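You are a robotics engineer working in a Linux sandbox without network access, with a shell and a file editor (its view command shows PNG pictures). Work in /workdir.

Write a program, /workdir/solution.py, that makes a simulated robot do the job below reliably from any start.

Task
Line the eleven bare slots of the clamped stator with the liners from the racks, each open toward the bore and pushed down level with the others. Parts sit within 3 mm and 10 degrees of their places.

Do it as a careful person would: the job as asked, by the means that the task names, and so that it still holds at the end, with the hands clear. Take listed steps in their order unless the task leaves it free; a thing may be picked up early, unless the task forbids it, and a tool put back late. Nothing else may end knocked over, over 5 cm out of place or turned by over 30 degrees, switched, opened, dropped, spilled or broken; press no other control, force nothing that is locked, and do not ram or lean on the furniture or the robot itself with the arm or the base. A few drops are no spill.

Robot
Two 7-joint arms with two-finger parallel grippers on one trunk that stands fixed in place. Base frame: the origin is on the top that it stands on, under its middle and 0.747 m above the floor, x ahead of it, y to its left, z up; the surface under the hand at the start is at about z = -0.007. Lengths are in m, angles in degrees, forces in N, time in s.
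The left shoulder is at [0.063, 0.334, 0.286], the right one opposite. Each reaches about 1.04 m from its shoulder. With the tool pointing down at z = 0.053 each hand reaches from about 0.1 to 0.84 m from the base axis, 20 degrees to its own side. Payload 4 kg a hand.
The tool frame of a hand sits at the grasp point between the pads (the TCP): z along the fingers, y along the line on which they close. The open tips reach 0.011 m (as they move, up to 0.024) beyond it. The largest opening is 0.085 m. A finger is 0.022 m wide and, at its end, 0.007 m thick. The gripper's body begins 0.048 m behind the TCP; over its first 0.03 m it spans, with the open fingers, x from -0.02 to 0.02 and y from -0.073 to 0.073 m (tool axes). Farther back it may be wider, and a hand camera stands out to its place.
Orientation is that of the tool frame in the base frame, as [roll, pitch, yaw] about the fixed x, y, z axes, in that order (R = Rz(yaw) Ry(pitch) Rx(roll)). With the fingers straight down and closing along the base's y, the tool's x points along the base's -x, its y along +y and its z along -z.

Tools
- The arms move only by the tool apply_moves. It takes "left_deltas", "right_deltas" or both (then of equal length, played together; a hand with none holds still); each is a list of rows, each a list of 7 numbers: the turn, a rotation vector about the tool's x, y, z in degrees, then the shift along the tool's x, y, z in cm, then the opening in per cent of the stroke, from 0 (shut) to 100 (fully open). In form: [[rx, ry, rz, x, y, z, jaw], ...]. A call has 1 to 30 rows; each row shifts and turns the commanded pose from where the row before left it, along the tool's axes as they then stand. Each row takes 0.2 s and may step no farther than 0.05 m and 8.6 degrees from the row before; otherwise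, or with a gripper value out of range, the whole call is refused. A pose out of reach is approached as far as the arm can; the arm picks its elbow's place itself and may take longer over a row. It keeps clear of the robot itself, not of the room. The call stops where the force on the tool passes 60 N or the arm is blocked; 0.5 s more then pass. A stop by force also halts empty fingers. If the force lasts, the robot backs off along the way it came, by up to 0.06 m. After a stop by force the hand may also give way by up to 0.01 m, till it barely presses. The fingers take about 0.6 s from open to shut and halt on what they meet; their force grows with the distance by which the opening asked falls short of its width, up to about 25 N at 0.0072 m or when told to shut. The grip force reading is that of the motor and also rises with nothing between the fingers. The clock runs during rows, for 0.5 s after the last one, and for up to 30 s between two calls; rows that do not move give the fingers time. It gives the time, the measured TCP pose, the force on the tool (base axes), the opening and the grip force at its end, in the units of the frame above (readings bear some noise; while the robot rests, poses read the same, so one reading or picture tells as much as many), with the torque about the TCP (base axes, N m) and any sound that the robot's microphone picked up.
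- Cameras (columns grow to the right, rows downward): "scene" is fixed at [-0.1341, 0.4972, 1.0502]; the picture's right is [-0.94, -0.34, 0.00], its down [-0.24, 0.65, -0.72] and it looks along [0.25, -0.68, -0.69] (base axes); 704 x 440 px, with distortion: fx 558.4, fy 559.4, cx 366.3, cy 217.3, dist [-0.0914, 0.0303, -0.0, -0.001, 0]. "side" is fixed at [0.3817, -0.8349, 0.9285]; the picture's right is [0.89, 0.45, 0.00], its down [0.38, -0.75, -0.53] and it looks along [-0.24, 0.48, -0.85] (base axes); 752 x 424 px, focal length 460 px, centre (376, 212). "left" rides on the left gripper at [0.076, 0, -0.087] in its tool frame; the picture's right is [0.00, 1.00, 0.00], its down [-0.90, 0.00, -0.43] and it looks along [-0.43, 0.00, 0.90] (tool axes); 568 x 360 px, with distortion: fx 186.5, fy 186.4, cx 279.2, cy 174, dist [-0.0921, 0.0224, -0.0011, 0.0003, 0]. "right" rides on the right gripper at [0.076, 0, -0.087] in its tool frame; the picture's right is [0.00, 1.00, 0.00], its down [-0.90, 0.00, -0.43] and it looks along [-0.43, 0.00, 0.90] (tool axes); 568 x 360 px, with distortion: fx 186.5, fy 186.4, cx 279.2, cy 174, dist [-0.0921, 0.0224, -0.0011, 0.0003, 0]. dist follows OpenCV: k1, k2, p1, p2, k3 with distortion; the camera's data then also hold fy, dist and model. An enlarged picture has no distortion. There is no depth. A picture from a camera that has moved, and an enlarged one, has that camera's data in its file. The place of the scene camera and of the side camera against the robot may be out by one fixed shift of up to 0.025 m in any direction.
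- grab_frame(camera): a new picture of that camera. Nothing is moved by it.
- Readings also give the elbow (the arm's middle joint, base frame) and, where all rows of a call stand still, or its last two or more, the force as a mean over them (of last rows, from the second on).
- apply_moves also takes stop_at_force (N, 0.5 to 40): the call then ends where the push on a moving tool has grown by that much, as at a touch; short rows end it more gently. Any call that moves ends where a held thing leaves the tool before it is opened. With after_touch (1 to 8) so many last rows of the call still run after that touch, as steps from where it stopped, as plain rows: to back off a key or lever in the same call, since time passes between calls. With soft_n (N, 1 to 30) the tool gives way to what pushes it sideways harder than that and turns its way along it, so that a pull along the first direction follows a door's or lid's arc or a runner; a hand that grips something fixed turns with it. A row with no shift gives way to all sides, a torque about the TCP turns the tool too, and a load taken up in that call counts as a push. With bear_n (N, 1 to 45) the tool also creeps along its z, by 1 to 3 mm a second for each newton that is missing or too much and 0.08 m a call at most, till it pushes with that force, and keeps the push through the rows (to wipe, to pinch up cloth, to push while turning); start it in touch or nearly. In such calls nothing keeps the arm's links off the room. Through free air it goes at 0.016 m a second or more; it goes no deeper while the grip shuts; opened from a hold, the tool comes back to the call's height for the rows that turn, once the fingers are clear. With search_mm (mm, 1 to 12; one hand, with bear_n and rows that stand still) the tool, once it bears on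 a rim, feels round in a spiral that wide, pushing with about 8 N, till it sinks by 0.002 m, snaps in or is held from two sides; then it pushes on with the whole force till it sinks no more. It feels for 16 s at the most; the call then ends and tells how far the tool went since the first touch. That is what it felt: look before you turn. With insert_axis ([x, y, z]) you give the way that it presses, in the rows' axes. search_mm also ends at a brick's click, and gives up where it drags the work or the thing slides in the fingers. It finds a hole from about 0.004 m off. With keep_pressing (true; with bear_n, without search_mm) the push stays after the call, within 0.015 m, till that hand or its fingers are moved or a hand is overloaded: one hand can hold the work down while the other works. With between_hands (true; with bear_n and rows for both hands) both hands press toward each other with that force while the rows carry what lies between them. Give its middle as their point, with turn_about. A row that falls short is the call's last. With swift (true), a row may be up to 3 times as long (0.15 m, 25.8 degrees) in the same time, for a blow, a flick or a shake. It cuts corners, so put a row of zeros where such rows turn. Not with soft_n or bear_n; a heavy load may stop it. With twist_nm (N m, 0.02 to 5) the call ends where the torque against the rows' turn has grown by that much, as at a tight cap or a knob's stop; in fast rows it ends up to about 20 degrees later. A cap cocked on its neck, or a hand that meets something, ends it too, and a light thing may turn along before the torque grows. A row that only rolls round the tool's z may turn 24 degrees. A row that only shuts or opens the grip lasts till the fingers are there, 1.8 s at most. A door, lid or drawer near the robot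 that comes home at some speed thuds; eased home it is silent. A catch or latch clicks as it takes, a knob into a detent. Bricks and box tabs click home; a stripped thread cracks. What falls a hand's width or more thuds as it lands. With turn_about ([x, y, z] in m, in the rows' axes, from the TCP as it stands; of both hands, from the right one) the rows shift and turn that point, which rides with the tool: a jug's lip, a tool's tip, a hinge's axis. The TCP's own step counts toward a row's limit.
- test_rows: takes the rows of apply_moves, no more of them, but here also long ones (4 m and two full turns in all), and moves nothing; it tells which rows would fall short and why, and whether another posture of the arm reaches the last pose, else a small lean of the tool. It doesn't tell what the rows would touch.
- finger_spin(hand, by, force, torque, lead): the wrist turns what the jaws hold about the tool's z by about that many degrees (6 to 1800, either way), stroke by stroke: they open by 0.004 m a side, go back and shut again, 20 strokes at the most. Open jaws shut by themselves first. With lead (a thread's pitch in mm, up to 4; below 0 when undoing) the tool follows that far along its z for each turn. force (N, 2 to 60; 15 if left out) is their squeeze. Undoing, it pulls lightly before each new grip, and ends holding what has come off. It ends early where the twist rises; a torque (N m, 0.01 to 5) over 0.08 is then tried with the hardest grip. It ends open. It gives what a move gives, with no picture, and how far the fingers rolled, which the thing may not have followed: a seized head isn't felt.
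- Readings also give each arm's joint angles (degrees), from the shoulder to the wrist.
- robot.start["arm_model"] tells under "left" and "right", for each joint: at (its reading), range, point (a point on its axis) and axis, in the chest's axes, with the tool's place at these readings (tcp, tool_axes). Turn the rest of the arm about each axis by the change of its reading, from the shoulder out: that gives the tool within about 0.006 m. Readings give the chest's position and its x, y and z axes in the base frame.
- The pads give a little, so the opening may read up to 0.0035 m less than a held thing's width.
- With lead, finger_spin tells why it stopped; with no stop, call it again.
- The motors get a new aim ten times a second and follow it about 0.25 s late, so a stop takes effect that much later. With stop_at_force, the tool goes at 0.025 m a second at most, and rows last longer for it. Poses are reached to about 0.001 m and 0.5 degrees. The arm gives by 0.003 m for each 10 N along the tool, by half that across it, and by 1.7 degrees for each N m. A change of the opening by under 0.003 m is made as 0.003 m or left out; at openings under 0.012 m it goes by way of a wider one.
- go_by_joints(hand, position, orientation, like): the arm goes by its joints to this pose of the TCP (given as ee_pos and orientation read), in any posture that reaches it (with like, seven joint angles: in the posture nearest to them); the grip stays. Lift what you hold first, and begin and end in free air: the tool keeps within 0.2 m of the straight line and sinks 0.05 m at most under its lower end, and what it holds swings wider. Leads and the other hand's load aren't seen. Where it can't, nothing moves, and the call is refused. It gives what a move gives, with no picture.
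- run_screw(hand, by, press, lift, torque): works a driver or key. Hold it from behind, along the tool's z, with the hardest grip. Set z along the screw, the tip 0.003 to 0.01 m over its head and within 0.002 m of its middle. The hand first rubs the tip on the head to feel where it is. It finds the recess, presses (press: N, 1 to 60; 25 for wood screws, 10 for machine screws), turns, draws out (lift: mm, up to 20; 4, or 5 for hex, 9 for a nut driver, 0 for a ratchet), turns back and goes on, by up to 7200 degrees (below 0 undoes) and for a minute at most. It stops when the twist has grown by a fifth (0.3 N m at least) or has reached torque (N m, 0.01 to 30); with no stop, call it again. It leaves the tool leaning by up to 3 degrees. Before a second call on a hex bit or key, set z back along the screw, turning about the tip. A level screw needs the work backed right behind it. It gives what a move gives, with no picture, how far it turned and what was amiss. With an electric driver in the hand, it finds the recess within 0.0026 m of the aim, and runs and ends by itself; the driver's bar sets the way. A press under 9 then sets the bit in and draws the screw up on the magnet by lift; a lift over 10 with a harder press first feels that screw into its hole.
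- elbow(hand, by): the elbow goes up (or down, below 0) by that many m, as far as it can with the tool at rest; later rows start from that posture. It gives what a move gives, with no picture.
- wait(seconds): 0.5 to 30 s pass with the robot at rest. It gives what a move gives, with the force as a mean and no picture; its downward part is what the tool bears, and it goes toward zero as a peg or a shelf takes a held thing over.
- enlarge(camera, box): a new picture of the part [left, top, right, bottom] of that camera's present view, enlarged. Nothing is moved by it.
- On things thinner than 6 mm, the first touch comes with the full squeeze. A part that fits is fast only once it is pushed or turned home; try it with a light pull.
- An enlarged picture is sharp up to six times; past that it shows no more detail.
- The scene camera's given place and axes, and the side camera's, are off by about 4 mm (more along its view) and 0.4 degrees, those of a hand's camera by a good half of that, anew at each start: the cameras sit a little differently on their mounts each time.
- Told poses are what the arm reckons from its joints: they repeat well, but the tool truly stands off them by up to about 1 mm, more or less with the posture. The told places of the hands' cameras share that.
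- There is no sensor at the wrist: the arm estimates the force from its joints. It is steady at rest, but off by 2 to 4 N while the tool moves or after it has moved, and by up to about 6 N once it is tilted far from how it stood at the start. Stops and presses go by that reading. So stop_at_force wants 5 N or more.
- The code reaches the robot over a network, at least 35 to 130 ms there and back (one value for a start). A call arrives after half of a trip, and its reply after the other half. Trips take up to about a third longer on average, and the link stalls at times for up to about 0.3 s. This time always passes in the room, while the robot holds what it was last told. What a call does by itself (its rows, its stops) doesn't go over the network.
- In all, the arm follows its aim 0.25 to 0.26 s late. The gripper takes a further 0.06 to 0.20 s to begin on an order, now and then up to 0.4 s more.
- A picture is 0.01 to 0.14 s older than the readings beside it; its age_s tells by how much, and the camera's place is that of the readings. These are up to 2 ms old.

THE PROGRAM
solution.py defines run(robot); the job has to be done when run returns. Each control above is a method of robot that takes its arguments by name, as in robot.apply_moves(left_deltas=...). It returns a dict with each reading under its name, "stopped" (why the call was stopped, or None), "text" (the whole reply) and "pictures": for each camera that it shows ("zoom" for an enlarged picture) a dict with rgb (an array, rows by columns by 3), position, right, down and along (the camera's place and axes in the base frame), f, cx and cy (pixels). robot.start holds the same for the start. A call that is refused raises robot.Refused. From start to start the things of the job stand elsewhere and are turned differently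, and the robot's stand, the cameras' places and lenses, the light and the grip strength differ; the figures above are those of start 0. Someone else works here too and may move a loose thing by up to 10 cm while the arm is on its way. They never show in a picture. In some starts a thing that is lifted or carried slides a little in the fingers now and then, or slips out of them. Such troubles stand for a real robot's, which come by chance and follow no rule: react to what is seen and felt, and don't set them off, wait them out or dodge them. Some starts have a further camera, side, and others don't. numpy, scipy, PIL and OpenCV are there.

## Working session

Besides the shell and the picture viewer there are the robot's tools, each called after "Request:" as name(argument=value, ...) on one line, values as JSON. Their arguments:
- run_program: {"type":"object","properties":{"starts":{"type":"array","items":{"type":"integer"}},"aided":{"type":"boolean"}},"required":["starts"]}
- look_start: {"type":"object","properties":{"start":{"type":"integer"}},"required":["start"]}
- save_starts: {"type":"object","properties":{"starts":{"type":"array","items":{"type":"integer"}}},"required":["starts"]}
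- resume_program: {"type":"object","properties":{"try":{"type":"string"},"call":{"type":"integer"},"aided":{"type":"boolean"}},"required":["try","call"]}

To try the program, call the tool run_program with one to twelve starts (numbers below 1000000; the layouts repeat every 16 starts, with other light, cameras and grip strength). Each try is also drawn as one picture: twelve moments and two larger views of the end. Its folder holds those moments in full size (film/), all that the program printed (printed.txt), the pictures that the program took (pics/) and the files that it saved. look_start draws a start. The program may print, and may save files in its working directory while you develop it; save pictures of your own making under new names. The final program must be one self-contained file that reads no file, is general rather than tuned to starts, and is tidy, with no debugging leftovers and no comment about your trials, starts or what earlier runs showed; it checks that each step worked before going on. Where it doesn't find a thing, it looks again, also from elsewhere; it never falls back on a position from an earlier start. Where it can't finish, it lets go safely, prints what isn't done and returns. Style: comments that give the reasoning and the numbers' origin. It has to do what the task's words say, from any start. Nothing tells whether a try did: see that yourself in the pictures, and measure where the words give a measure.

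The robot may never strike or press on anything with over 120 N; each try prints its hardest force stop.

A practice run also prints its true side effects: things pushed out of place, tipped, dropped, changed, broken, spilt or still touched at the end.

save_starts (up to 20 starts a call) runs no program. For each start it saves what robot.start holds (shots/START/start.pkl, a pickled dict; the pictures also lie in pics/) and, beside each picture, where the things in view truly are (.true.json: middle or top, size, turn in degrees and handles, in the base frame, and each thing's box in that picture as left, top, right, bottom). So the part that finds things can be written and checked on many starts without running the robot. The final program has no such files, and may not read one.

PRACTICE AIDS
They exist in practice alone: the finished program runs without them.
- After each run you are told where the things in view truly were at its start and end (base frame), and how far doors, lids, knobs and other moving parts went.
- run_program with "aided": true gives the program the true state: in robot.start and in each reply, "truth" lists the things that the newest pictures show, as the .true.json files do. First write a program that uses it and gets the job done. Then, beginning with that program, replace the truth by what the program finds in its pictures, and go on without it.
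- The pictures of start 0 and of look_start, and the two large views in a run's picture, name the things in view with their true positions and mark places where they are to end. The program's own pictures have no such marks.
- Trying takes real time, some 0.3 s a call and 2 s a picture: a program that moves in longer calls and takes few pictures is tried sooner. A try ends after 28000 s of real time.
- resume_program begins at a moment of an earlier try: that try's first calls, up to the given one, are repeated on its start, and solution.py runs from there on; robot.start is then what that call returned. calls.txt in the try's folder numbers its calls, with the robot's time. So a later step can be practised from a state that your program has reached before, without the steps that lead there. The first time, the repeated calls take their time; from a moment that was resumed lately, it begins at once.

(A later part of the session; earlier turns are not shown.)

View /workdir/pics/m.png

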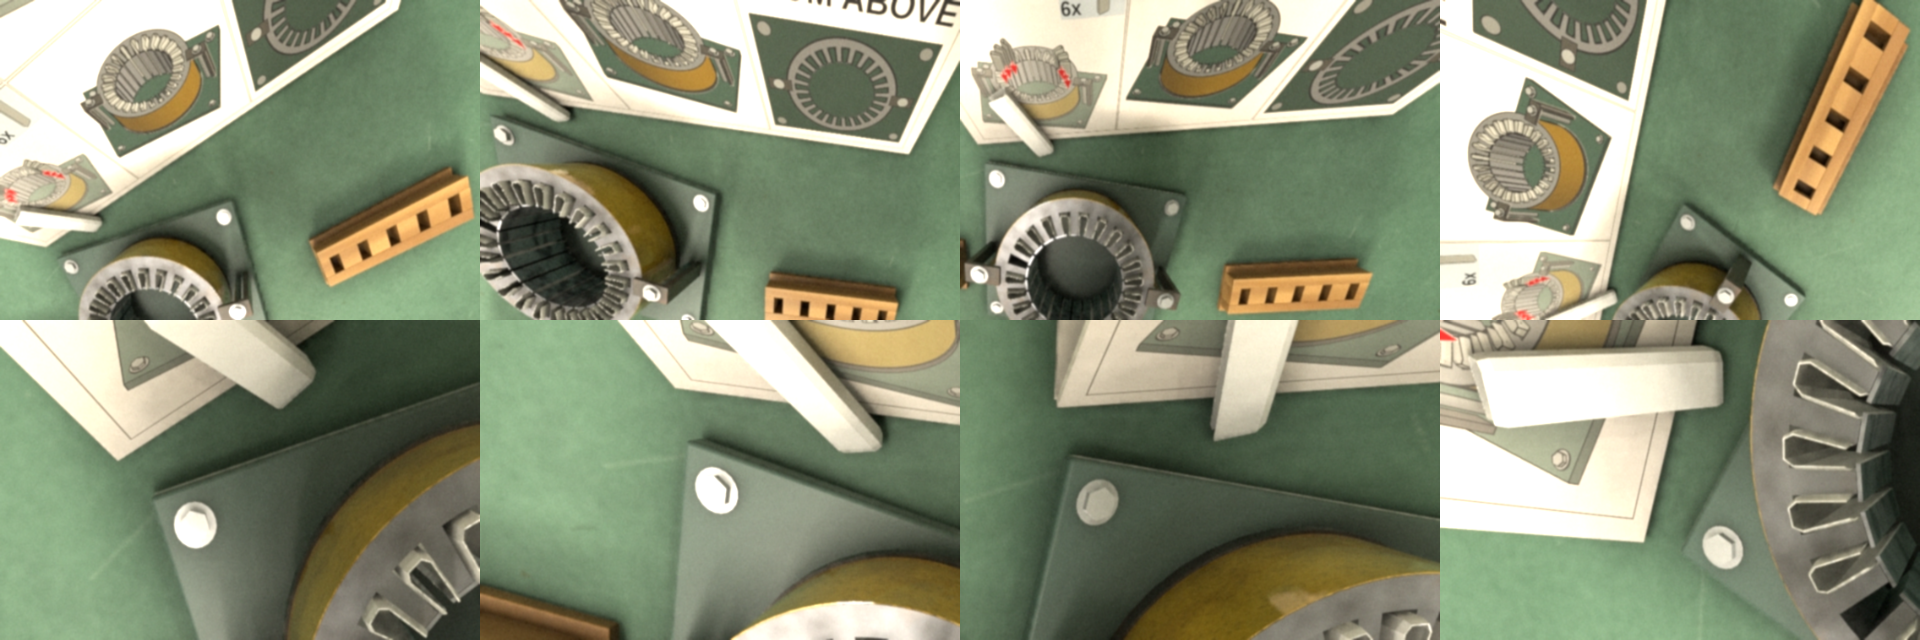

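```bash
cd /workdir && ls runs | tail -8 && wc -l src/*.py && cat src/e_job.py
```

```text
027_start106
027_start107
027_start108
027_start109
027_start110
027_start111
032_start900012
032_start900020
  142 src/a_head.py
   71 src/b2_stator.py
   40 src/b3_bench.py
  107 src/b4_liner.py
   80 src/b5_stray.py
  158 src/b_view.py
  181 src/c_plan.py
  139 src/d_arm.py
  251 src/e_job.py
  331 src/f_line.py
 1500 total
# ---------------------------------------------------------------- the workplace

def nearest(obstacles, points):
    return np.min([distance(points) for distance in obstacles], 0)


class Workplace:
    """What has been seen on the bench, and the arms' ways through it."""

    def __init__(self, robot):
        self.arms = [Arm(robot, hand) for hand in ("left", "right")]
        # The poses of the stator's top face and of the bench under it have x toward slot 0.
        self.stator = self.bench = self.leaflet = None
        self.bare = list(SLOTS_TO_LINE)
        self.racks, self.liners = [], []
        self.spots = []   # the places on the free bench where a liner may stand
        self.missed = []   # the places where a liner could not be picked

    def other(self, arm):
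        return self.arms[arm is self.arms[0]]

    def fixtures(self, arm=None):
        """What this arm keeps clear of wherever it works."""
        found = TRUNK + [rod_distance(other.chain.foot, other.chain.shoulder + 0.1 * Z, LINK_RADIUS + 0.01)
                         for other in self.arms if other is not arm]
        if self.bench is not None:
            # The stator is bolted square to a bench in a corner, 0.43 and 0.73 m from the walls.
            found += [box_distance(self.bench @ shift(middle), 1) for middle in (-Z, 1.41 * X, -1.7 * Y)]
            # Beyond 0.54 m to its sides come other work, up to 0.1 m high, and the bench's end.
            found += [box_distance(self.bench @ shift((0, y, -0.9)), 1) for y in (-1.54, 1.54)]
            # 0.47 m before it and 0.28 m to its right begins a cabinet, 0.45 m high with what is on it.
            found += [box_distance(self.bench @ shift((-1.45, -1.25, -0.55)), 1)]
        if self.leaflet is None:
            return found + [lambda points: points[..., 2] - 0.28]   # above it, wherever it is
        return found + [leaflet_distance(self.leaflet)]

    def parts(self):
        """What the fingers may come near on purpose: liners, racks, and the stator with plate and clamps."""
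        found = [rod_distance(*apply(liner, [9 * MM * Z, LINER_LENGTH * Z]), 9 * MM) for liner in self.liners]
        found += [box_distance(rack, (RACK_WIDTH / 2, length / 2, RACK_HEIGHT)) for rack, length in self.racks]
        if self.bench is not None:
            found += [ring_distance(self.bench, BORE_RADIUS, RING_RADIUS, STACK_HEIGHT + SEAT_PROUD / 2),
                      box_distance(self.bench, (0.095, 0.11, 0.012))]
            found += [box_distance(self.bench @ shift(y * Y), (0.009, 0.017, 0.1)) for y in (-0.089, 0.089)]
        return found

    def travel(self, arm, posture):
        other = self.other(arm)
        obstacles = self.fixtures(arm) + self.parts() + other.chain.body(other.joints)
        route = arm.chain.route(arm.joints, posture, obstacles, arm.tip_balls())
        if route is None:
            raise Blocked(f"no free way for the {arm.hand} arm")
        for q in route:
            arm.take_posture(q)

    def make_way(self, arm, postures):
        """Parks the other arm away from these postures and from the ways between them."""
        idle = self.other(arm)
        rests = idle.chain.rests
        options = np.vstack([idle.joints, rests[idle.chain.gaps(rests, self.fixtures(idle)).min(1) > CLEARANCE]])

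        def room(series):
            rods = [rod for q in series for rod in arm.chain.body(q)]
            return np.minimum(idle.chain.gaps(options, rods, idle.tip_balls(), root=False).min(1) / MM, 70)

        # Up to 70 mm, each mm of room is worth 5 degrees of joint travel; less on the ways, which can be bent.
        ways = np.vstack([np.linspace(a, b, 5) for a, b in zip([arm.joints, *postures], postures)])
        cost = np.linalg.norm(options - idle.joints, axis=1) - 5 * room(postures) - 3 * room(ways)
        for choice in np.argsort(cost):
            if choice == 0:
                return
            with contextlib.suppress(Blocked):
                return self.travel(idle, options[choice])

    def go_to_any(self, poses, arms=None, depth=0, opening=None, sweeps=()):
        """Takes an arm to the easiest pose that has that depth, and those sweeps there, free; gives that arm."""
        options = []
        for arm in arms or self.arms:
            obstacles = self.fixtures(arm) + self.parts()
            tip_balls = arm.tip_balls() if opening is None else finger_balls(opening)
            for pose in poses:
                way = [raised(pose, -down) for down in np.linspace(0, depth, 4 if depth else 1)]
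                way += [shift(sweep) @ way[-1] for sweep in sweeps]
                for q, cost in zip(*arm.chain.stances(way, obstacles, tip_balls)):
                    options.append((cost + 0.5 * np.linalg.norm(q - arm.joints), arm, q))
        for _, arm, q in sorted(options, key=lambda option: option[0])[:12]:
            with contextlib.suppress(Blocked):
                if opening is not None:
                    arm.grip(opening)
                self.make_way(arm, [q])
                self.travel(arm, q)
                return arm
        raise Blocked("no arm gets to where it is needed")

    def watch(self, point, height, side=None):
        """Brings a hand camera that high over the point, or 20 degrees off toward that side; gives its arm."""
        ways = [(yaw, 0) for yaw in range(0, 360, 30)] if side is None else [
            (side + 90 * sign + play, 0.36 * sign) for sign in (-1, 1) for play in (-25, 0, 25)]
        # The view that is free of the fingers is wide, and has its middle 7 degrees off the tool's axis.
        return self.go_to_any([downward(point, yaw) @ shift(height * np.array([0.12, aside, -1]))
                               @ shift(-self.arms[0].camera[:3, 3]) for yaw, aside in ways])

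    def vantages(self, point, height):
        """Yields an arm with its camera over the point, then on three sides of it, where one gets there."""
        for side in (None, 0, 120, 240):
            with contextlib.suppress(Blocked):
                yield self.watch(point, height, side)

    def sight_stator(self):
        """Roughly where the stator is. The walls are not known yet, so the hands stay by the trunk."""
        for arm in self.arms:
            arm.lift(max(0, 0.42 - arm.aim[2, 3]), 40 * MM)
        # The teeth's clean beat scores about 0.6, other patterns under 0.2.
        best, found, calibrated = 0.2, None, set()
        for x, y, z in ((0.25, 0.2, 0.45), (0.22, 0.08, 0.52), (0.2, 0.2, 0.55)):
            for arm, side in zip(self.arms, (1, -1)):
                with contextlib.suppress(Blocked):
                    self.go_to_any([downward((x, side * y, z), 0)], [arm])
                    if arm.calibrate():
                        calibrated.add(arm)
                    middle, half = np.array([0.27, side * 0.22, STACK_HEIGHT]), z - 0.05
                    view = arm.look(disc(middle, half))
                    arm.cast *= colour_cast(view)
                    score, stator = spot_stator(view, middle, half, 2 * MM)
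                    if score > best:
                        best, found = score, stator
            if best > 0.3 and len(calibrated) == len(self.arms):
                break
        if found is None:
            raise Setback("no stator is in sight")
        return found[:3, 3]

    def find_stator(self):
        middle = self.sight_stator()
        for arm in self.vantages(middle, 0.36):
            view = arm.look(disc(middle, RING_RADIUS + 8 * MM))
            stator, share = locate_stator(view, middle)
            if share > 0.5:
                break
        else:
            raise Setback("the stator is not to be seen")
        lined = np.tanh(10 * lined_scores(view, stator))
        middle_slot = ndimage.uniform_filter1d(lined, len(SLOTS_TO_LINE), mode="wrap").argmin()
        self.stator = stator @ turn(middle_slot * SLOT_STEP * Z)
        self.bench = raised(self.stator, -STACK_HEIGHT)

    def find_leaflet(self):
        middle = apply(self.bench, 0.18 * X)
        for arm in self.vantages(middle, 0.53):
            leaflet, share = locate_leaflet(arm.look(disc(middle, 0.4)), self.bench)
            if share > 0.5:
                self.leaflet = leaflet
                return
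        raise Setback("the leaflet, which the hands must keep clear of, is not to be seen")

    def find_bare_slots(self):
        middle, scores = self.stator[:3, 3], []
        # A fallen liner may hide a slot's mouth, so one that was bare has to show a clear rim.
        doubt = 0.3 * np.isin(SLOTS_TO_LINE, self.bare)
        for arm in self.vantages(middle, 0.22):
            view = arm.look(disc(middle, RING_RADIUS + 3 * MM))
            stator, share = locate_stator(view, middle)
            if share > 0.5:
                # The outline alone does not tell which slot is slot 0.
                self.stator = stator @ turn(round(turn_between(stator, self.stator)[2] / SLOT_STEP) * SLOT_STEP * Z)
                scores.append(lined_scores(view, self.stator)[SLOTS_TO_LINE] - doubt)
                if np.abs(np.mean(scores, 0)).min() > 0.1:
                    break
        if not scores:
            raise Setback("the slots are not to be seen")
        self.bare = list(itertools.compress(SLOTS_TO_LINE, np.mean(scores, 0) < 0))

    def find_rack(self, side):
        middle = apply(self.bench, side * 0.28 * Y)
        for arm in self.vantages(middle, 0.5):
            score, rack, length = spot_rack(arm.look(disc(middle, 0.3)), self.bench, side)
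            if score > 0.45:
                self.racks.append((rack, length))
                return rack
        raise Setback("a rack is not to be seen")

    def misses(self, pose):
        return sum(flat_distance(pose[:3, 3], place) < 10 * MM for place in self.missed)

    def add_liners(self, liners):
        for liner in liners:
            known = any(flat_distance(liner[:3, 3], other[:3, 3]) < 15 * MM for other in self.liners)
            # What was missed three times is not the upright liner that it looks like.
            if not known and self.misses(liner) < 3:
                self.liners.append(liner)

    def forget(self, liner):
        self.liners = [other for other in self.liners if other is not liner]

    def find_upright(self, spot):
        """Looks for a liner that stands on the free bench at this spot; False if there is none to pick."""
        top, count = np.r_[spot[:2], self.bench[2, 3] + LINER_LENGTH], len(self.liners)
        for arm in self.vantages(top, 0.22):
            self.add_liners(spot_rims(arm.look(disc(top, 0.04)), downward(top, 0), 20 * MM, range(0, 360, 3))[:1])
            if len(self.liners) > count:
                self.spots.append(spot)
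                return True
        return False

    def find_racked(self, rack, side):
        tops, yaws = rack @ downward(RACKED_HEIGHT * Z, 0), np.r_[span(12, 3), 180 + span(12, 3)]
        arm = self.watch(tops[:3, 3], 0.28, side)
        # A picture of half a rack is just fine enough to show the rims.
        for half in (tops @ shift(-0.055 * Y), tops @ shift(0.055 * Y)):
            self.add_liners(spot_rims(arm.look(disc(half[:3, 3], 0.06)), half, (0.04, 0.075), yaws))

    def find_liners(self):
        spots, self.spots, self.racks, self.liners = self.spots, [], [], []
        racks = [self.find_rack(side) for side in (-1, 1)]
        for spot in spots:
            self.find_upright(spot)
        # From above, and from two sides as well while there are fewer liners than bare slots.
        for side, rack in itertools.product((None, 0, 180), racks):
            if side is None or len(self.liners) < len(self.bare):
                with contextlib.suppress(Blocked):
                    self.find_racked(rack, side)

    def search(self, place, half, height):
        """The likeliest liner within half of this place, other than the known ones: (score, pose)."""
        place, known = np.r_[place[:2], self.bench[2, 3]], self.fixtures() + self.parts()
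        views = [arm.look([*disc(place, half), *disc(place + 0.1 * Z, half / 2)])
                 for arm in self.vantages(place, height)]
        if len(views) < 2:
            return 0, None
        for view in views:
            view.blank(apply(self.leaflet, LEAFLET_FACE))   # its white margin looks like a liner
        return spot_stray(views, place, half, lambda points: nearest(known, points))

    def find_stray(self, lost_at):
        """The pose of the middle of a liner that is in no rack; the search begins where it was lost."""
        areas = apply(self.bench, [(x, y, 0) for x in (-0.13, 0.09) for y in np.linspace(-0.36, 0.36, 4)])
        # One in plain view scores over 0.5. One that is half hidden may score 0.35, and so may a bolt.
        best, found = 0.3, None
        for place in [lost_at, *sorted(areas, key=lambda area: flat_distance(area, lost_at))]:
            score, stray = self.search(place, 0.15, 0.33)
            if score > best - 0.05:
                score, stray = self.search(stray[:3, 3], 0.05, 0.27)
            if score > best and score - 0.05 * self.misses(stray) > best:
                best, found = score - 0.05 * self.misses(stray), stray
            if best > 0.5:
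                break
        if found is None:
            raise Setback("a missing liner is not to be seen")
        return found
```

```bash
cd /workdir && cat src/f_line.py
```

```text
# ---------------------------------------------------------------- the job

PICK_OPENING = 18 * MM   # 4 mm to spare beside the liner, and 6 mm to its neighbours in the rack
CARRY = LINER_LENGTH + 28 * MM   # lifted by this, a liner clears the others and the clamps' bolts
HOVER = 0.14   # lifted by this from the bench, a hand and what it holds clear all parts


def grasp(pitch, depth):
    """The tool in the liner's frame, with the pads that deep over it and leaning by pitch."""
    return shift((2 * MM, 0, depth / 2)) @ turn(-pitch * Y) @ shift((depth / 2 - TIP_REACH) * Z)


# Each with its cost (as in Chain.stances): upright and deep holds best and shows the most.
GRASPS = [(grasp(pitch, depth * MM), 3 * abs(pitch) + 3 * (26 - depth))
          for pitch in (0, -10, 10, -20, 20) for depth in (26, 17)]

# One camera judges worst how far out a liner's end is (mm) and how it is twisted (degrees),
# so these are varied where it catches; its drawn-in end takes up the rest.
NUDGES = [(0, 0), (-0.8, 0), (0.8, 0), (0, -4), (0, 4), (-1.7, 0), (1.7, 0)]


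def leaflet_order(slot):
    """The middle slot, then its four neighbours, then the rest; each side in one go."""
    step = (abs(slot) > 0) + (abs(slot) > 2)
    return step, (slot < 0) == (step == 1), abs(slot)


def stray_grasps(stray):
    """Yields openings, each with tool poses that take this fallen liner, the handiest first."""
    axis = stray[:3, 2]
    lying = abs(axis[2]) < 0.9
    # The fingers close level, so an upright liner leaves a choice of two ways across it.
    yaws = [bearing(axis)] if lying else [bearing(stray[:, 0]), bearing(stray[:, 1])]
    # Taken at 45 degrees, a lying liner can be stood up with the hand at 45 degrees too.
    leans = (45, 30, 60, 15, 0) if lying else (0, 20, 40)
    # Squarely about its middle if there is room, else by an end or askew: the pads will align it.
    slants = [(0, 0, 24), *itertools.product((0, -20, 20), (0, -30, 30), [36])]
    for (roll, skew, reach), lean, yaw in itertools.product(slants, leans, yaws):
        points = apply(stray, MM * span(reach, 12)[:, None] * Z)
        points = points[points[:, 2] > stray[2, 3] - 15 * MM]   # any lower, and its top would meet the palm
        # The liner comes to lie 6 to 8 mm above the pads' lowest corner.
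        tools = [turn(roll * X) @ turn(tilt * Y) @ shift((np.sign(tilt) * PAD_HALF / 2, 0, 6 * MM - TIP_REACH))
                 for tilt in {lean, -lean}]
        poses = [downward(point, yaw + skew + flip) @ tool for point in points for flip in (0, 180) for tool in tools]
        width = np.abs(heading(yaw + 90) @ stray[:3, :2]) @ (LINER_DEPTH, LINER_WIDTH)
        for room in (LINER_DEPTH + 14 * MM, width + 8 * MM):
            yield room + 2 * PAD_HALF * np.tan(np.radians(abs(skew))), poses
    if abs(axis[2]) < 0.2:
        # With no room beside it, it can still be moved by both its ends.
        for skew, lean in itertools.product((0, -12, 12), (0, -15, 15, -30, 30)):
            yield STROKE, [downward(stray[:3, 3], yaws[0] + skew + side) @ turn(lean * Y)
                           @ shift((x, 0, 4 * MM - tip_reach(LINER_LENGTH)))
                           for side in (-90, 90) for x in span(8 * MM, 4 * MM)]


class Job(Workplace):
    """Takes the liners from the racks to the slots."""

    def __init__(self, robot):
        super().__init__(robot)
        self.level = set()   # the slots whose liner was felt to be level with the others
        self.lost_at = None   # where a liner last left the fingers other than in its slot

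    def stance(self, arm, tool, lowest):
        """The best posture over this tool pose from which the hand can go down to it: (cost, q)."""
        q, cost = arm.chain.stances([raised(tool, height) for height in (CARRY, lowest)],
                                    self.fixtures(arm), finger_balls(PICK_OPENING))
        return (cost.min(), q[cost.argmin()]) if len(q) else (np.inf, None)

    def plan(self):
        """For each bare slot a liner, with an arm and a lean of the hand that suit both."""
        ways = [(arm, hold, cost) for arm in self.arms for hold, cost in GRASPS]
        slots = sorted(self.bare, key=leaflet_order)
        seats = [seat(self.stator, slot) for slot in slots]
        liners = [liner for liner in self.liners if self.misses(liner) < 2]
        picks = [[self.stance(arm, liner @ hold, 0) for arm, hold, _ in ways] for liner in liners]
        places = [[self.stance(arm, home @ hold, 0.02) for arm, hold, _ in ways] for home in seats]
        cost = np.empty((len(slots), len(picks), len(ways)))
        for i, j, k in np.ndindex(cost.shape):
            # Squared, the way's length pairs each rack with the slots on its own side.
            cost[i, j, k] = (places[i][k][0] + picks[j][k][0] + ways[k][2]
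                             + 500 * flat_distance(seats[i][:3, 3], liners[j][:3, 3]) ** 2)
        steps = []
        for i, j in zip(*linear_sum_assignment(np.minimum(cost.min(2), 1e6))):
            k = cost[i, j].argmin()
            if np.isfinite(cost[i, j, k]):
                steps.append((*ways[k][:2], liners[j], picks[j][k][1], slots[i], places[i][k][1]))
        return steps

    def pick(self, arm, liner, hold):
        """Lifts the upright liner under the hand; False if it is not there or can't be had."""
        arm.opening = PICK_OPENING
        if not arm.move(raised(liner @ hold, 0.05)):
            return False
        liner, share = locate_standing(arm.look(apply(liner, [(-0.025, -0.05, 0), (0.025, 0.05, 0)])), liner)
        if not (share > 0.42 and arm.move(raised(liner @ hold, 0.034))
                and arm.lift(-0.034, 4 * MM, stop_at_force=8)):
            return False
        arm.grip(0)
        if abs(arm.width - LINER_WIDTH) > 2.5 * MM:
            arm.grip(arm.width + 8 * MM)
            return False
        arm.held = np.linalg.inv(arm.pose) @ liner
        arm.held[1, 3] = 0   # the fingers centre it
        return arm.lift(CARRY, 12 * MM)

    def sight(self, arm, slot, taken):
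        """Finds the held liner and its seat in one picture, so that the camera's errors cancel."""
        for step in MM * np.array([3, -6, 3]):
            liner = arm.pose @ taken
            view = arm.look(apply(liner, MM * np.array([(-12, 0, -4), (22, -40, 90), (22, 40, 90)])))
            liner, liner_share = locate_held(view, liner)
            stator, stator_share = locate_slot(view, self.stator, self.bare, slot, arm.pose, liner)
            if min(liner_share, stator_share) > 0.45:
                arm.held = np.linalg.inv(arm.pose) @ liner
                return seat(stator, slot)
            arm.move(arm.aim @ shift(step * Y))
        raise Setback("a held liner or its slot is not to be seen")

    def insert(self, arm, slot):
        """Puts the held liner half way into the slot, lets go, and gives the pose of its seat."""
        entry, taken = LINER_LENGTH - SEAT_PROUD, arm.held
        home = self.sight(arm, slot, taken)
        for outward, twist in NUDGES:
            if not arm.move(raised(home, entry + 7 * MM) @ np.linalg.inv(arm.held), 5 * MM, stop_at_force=12):
                raise Setback("something is in the way over a slot")
            home = self.sight(arm, slot, taken)
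            aim = home @ shift(PINCH + outward * MM * X) @ turn(twist * Z) @ shift(-PINCH)
            arm.settle(raised(aim, entry + 3 * MM) @ np.linalg.inv(arm.held), apply(arm.held, LINER_LENGTH * Z))
            # Slowly through the mouth, then on till the fingertips are 7 mm over the other liners.
            if (arm.lift(-9 * MM, 1.5 * MM, stop_at_force=6)
                    and arm.lift(home[2, 3] + TIP_REACH + 7 * MM - arm.aim[2, 3], 4 * MM, stop_at_force=12)):
                arm.held = None
                arm.grip(PICK_OPENING)
                self.bare.remove(slot)
                return home
            arm.lift(home[2, 3] + entry + 7 * MM - (arm.pose @ arm.held)[2, 3], 8 * MM)
        raise Setback("a liner does not go into its slot")

    def push_home(self, arm, slot, home):
        """Presses the liner down with the shut fingers, and checks by touch that it is level."""
        arm.lift(0.034)
        arm.grip(0)
        # A leaning fingertip touches with one corner, which is brought over the liner.
        lean = turn_between(home, arm.aim)[1]
        corner = -np.clip(lean / 8, -1, 1) * X
        level = home @ shift(3 * MM * corner) @ turn(lean * Y) @ shift(-PAD_HALF * corner - TIP_REACH * Z)
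        arm.move(raised(level, arm.aim[2, 3] - level[2, 3]))
        arm.move(raised(level, 4 * MM), 5 * MM, stop_at_force=20)
        for force in (8, 25):
            # The arm gives 0.3 mm for each newton, so the aim lies that much deeper.
            arm.move(raised(level, -(4.6 + 0.3 * force) * MM), 1.2 * MM, stop_at_force=force)
            proud = (arm.pose - level)[2, 3]
            if proud < 2 * MM:
                break
        arm.move(raised(level, 0.08))
        if abs(proud) > 3 * MM:
            raise Setback("a liner does not feel level with the others")
        self.level.add(slot)

    def take_up(self, stray):
        """Lifts a liner any way round, and gives the arm that holds it; None if the fingers have no room."""
        for opening, poses in stray_grasps(stray):
            with contextlib.suppress(Blocked):
                # The last 9 mm may end on whatever the liner lies on.
                arm = self.go_to_any([raised(pose, HOVER) for pose in poses], None, HOVER - 9 * MM, opening)
                break
        else:
            return None
        if not arm.feel_down(HOVER):
            arm.lift(1.5 * MM)
        if not arm.pinch():
            arm.grip(opening)
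            self.missed.append(stray[:3, 3])
            raise Setback("the fingers missed a liner", stray[:3, 3])
        # Its two ends are alike: the one toward the hand becomes the upper one.
        if stray[:3, 2] @ arm.pose[:3, 2] < 0:
            stray = stray @ turn(180 * X)
        arm.held = np.linalg.inv(arm.pose) @ stray @ shift(-LINER_LENGTH / 2 * Z)
        arm.lift(HOVER, 12 * MM)
        return arm

    def drag_clear(self, stray):
        """Slides a hemmed-in liner 30 mm toward the open, under the shut fingers' tips."""
        spine, known = apply(stray, MM * span(36, 12)[:, None] * Z), self.fixtures() + self.parts()

        def crowding(way):
            return sum(np.exp(-distance(spine + np.linspace(0, way, 4)[:, None]) / 0.01).sum() for distance in known)

        way = min(0.03 * heading(np.arange(0, 360, 15)), key=crowding)
        # Leaning, the tips touch with one corner, which fits in beside anything.
        poses = [downward(stray[:3, 3] + HOVER * Z, yaw) @ turn(30 * side * Y) @ shift((side * PAD_HALF, 0, -TIP_REACH))
                 for yaw in range(0, 360, 30) for side in (-1, 1)]
        arm = self.go_to_any(poses, None, HOVER - 11 * MM, 0, [way])
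        arm.feel_down(HOVER)
        arm.lift(-2.5 * MM)   # the arm's give makes some 7 N of this
        arm.move(shift(way) @ arm.aim, 3 * MM, stop_at_force=12)
        self.lost_at = stray[:3, 3] + way
        arm.lift(HOVER, 12 * MM)

    def free_spots(self, arm):
        """Some places on the bench where this arm has room to set a liner down, and to pick it any way round."""
        spots = apply(self.bench, level_grid(-0.06 * X, (0.2, 0.44), 0.04)).reshape(-1, 3)
        # The room wanted: 0.09 m for the fingers, 0.15 m for the wrist 0.16 m up, and 0.3 m to
        # the arm's own foot, as it hardly gets its hand down nearer than that.
        lacks = (0.09 - nearest(self.parts(), spots), 0.15 - nearest(self.fixtures(), spots + 0.16 * Z),
                 (0.3 - flat_distance(spots, arm.chain.foot)) / 2)
        cost = 20 * np.max(lacks, 0).clip(0) + flat_distance(spots, arm.chain.foot)
        cost += [self.misses(shift(spot)) for spot in spots]
        return spots[np.argsort(cost)][:16:2]

    def put_down(self, arm):
        """Sets the held liner down by touch: upright on the free bench, else flat there, else where it is."""
        spots = self.free_spots(arm)
        x, y, z = arm.held[:3, 2]
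        upright = -np.degrees(np.arctan2(x, z))
        ends = apply(arm.held, [0 * Z, LINER_LENGTH * Z])
        extremes = [*ends, *[(side * PAD_HALF, 0, tip_reach(arm.width)) for side in (-1, 1)]]
        for lean in (upright, upright - np.copysign(90, upright)) if abs(y) < 0.7 else (0,):
            tool = turn(lean * Y) @ shift(-ends.mean(0))
            height = apply(tool, extremes)[:, 2].max() + HOVER
            with contextlib.suppress(Blocked):
                self.go_to_any([downward(spot + height * Z, yaw) @ tool for spot in spots for yaw in range(0, 360, 45)],
                               [arm], HOVER - 16 * MM)
                if arm.lift(16 * MM - HOVER, 15 * MM):
                    break
                arm.lift(HOVER)
        arm.lift(self.bench[2, 3] - 8 * MM - apply(arm.aim, extremes)[:, 2].min(), 1.2 * MM, stop_at_force=5)
        self.lost_at, arm.held = apply(arm.pose, ends.mean(0)), None
        arm.grip(min(arm.width + 16 * MM, STROKE))
        arm.lift(HOVER, 12 * MM)

    def retrieve(self):
        """Stands a fallen liner up on the free bench, from where it can be picked like the others."""
        for _ in range(4):
            stray = self.find_stray(self.stator[:3, 3] if self.lost_at is None else self.lost_at)
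            place = stray[:3, 3]
            if abs(stray[2, 2]) > 0.97 and nearest(self.parts(), place) > 0.045 and self.find_upright(place):
                return
            arm = self.take_up(stray)
            if arm is None:
                self.drag_clear(stray)
                continue
            self.put_down(arm)
            if self.find_upright(self.lost_at):
                return
        raise Setback("a fallen liner could not be stood up")

    def move_awkward_liners(self):
        """Stands on the free bench the liners that no arm can take in a way that suits a slot."""
        planned = [liner for _, _, liner, *_ in self.plan()]
        awkward = [liner for liner in self.liners if not any(liner is other for other in planned)]
        for liner in awkward[:len(self.bare) - len(planned)]:
            self.forget(liner)
            arm = self.take_up(liner @ shift(LINER_LENGTH / 2 * Z))
            if arm is None:
                self.liners.append(liner)   # there will be more room once its neighbours are gone
            else:
                self.put_down(arm)
                self.find_upright(self.lost_at)

    def line_slots(self):
        for arm, hold, liner, over_liner, slot, over_slot in self.plan():
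            self.missed.append(liner[:3, 3])   # till it is in the fingers
            self.make_way(arm, [over_liner, over_slot])
            self.travel(arm, over_liner)
            self.forget(liner)
            if not self.pick(arm, liner, hold):
                raise Setback("a liner could not be picked where it was seen", liner[:3, 3])
            self.missed.pop()
            self.travel(arm, over_slot)
            self.push_home(arm, slot, self.insert(arm, slot))

    def level_the_rest(self):
        """Pushes down the liners that went in by themselves, or did not feel level."""
        for slot in set(SLOTS_TO_LINE) - set(self.bare) - self.level:
            home = seat(self.stator, slot)
            arm = self.go_to_any([raised(home @ hold, CARRY) for hold, _ in GRASPS], depth=CARRY - 0.02)
            self.push_home(arm, slot, home)

    @contextlib.contextmanager
    def bearing_setbacks(self):
        """After a setback, tells of it and gets the hands empty and clear of the work."""
        try:
            yield
        except Setback as setback:
            print(f"Setback: {setback}.")
            if setback.place is not None:
                self.lost_at = setback.place
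            for arm in self.arms:
                with contextlib.suppress(Setback):
                    arm.lift(max(0, 0.2 - arm.aim[2, 3]), 12 * MM)
                    if arm.held is not None:
                        self.put_down(arm)
                        self.spots.append(self.lost_at)

    def work(self):
        """Looks at everything afresh, lines what can be lined, and looks at the result."""
        if self.stator is None:
            self.find_stator()
        self.find_leaflet()
        self.find_bare_slots()
        self.find_liners()
        # One that is out of reach now may be had once the racks are empty.
        with self.bearing_setbacks():
            self.move_awkward_liners()
            while len(self.liners) < len(self.bare):
                self.retrieve()
        self.line_slots()
        self.find_bare_slots()
        self.level_the_rest()

    def unfinished(self):
        return [slot for slot in SLOTS_TO_LINE if slot in self.bare or slot not in self.level]


def run(robot):
    job, fewest, idle_rounds = Job(robot), len(SLOTS_TO_LINE), 0
    # A fallen liner may take a few rounds; after four without gain, more would not help.
    while job.unfinished() and idle_rounds < 4:
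        with job.bearing_setbacks():
            job.work()
        left = len(job.unfinished())
        fewest, idle_rounds = (left, 0) if left < fewest else (fewest, idle_rounds + 1)
    if job.stator is not None:
        with contextlib.suppress(Setback):
            job.watch(job.stator[:3, 3], 0.45)   # hands well clear of the work
    if job.unfinished():
        print(f"Not done: no liner sits level in the slots {job.unfinished()}, counted from the middle bare one.")
    else:
        print("All slots are lined.")
```

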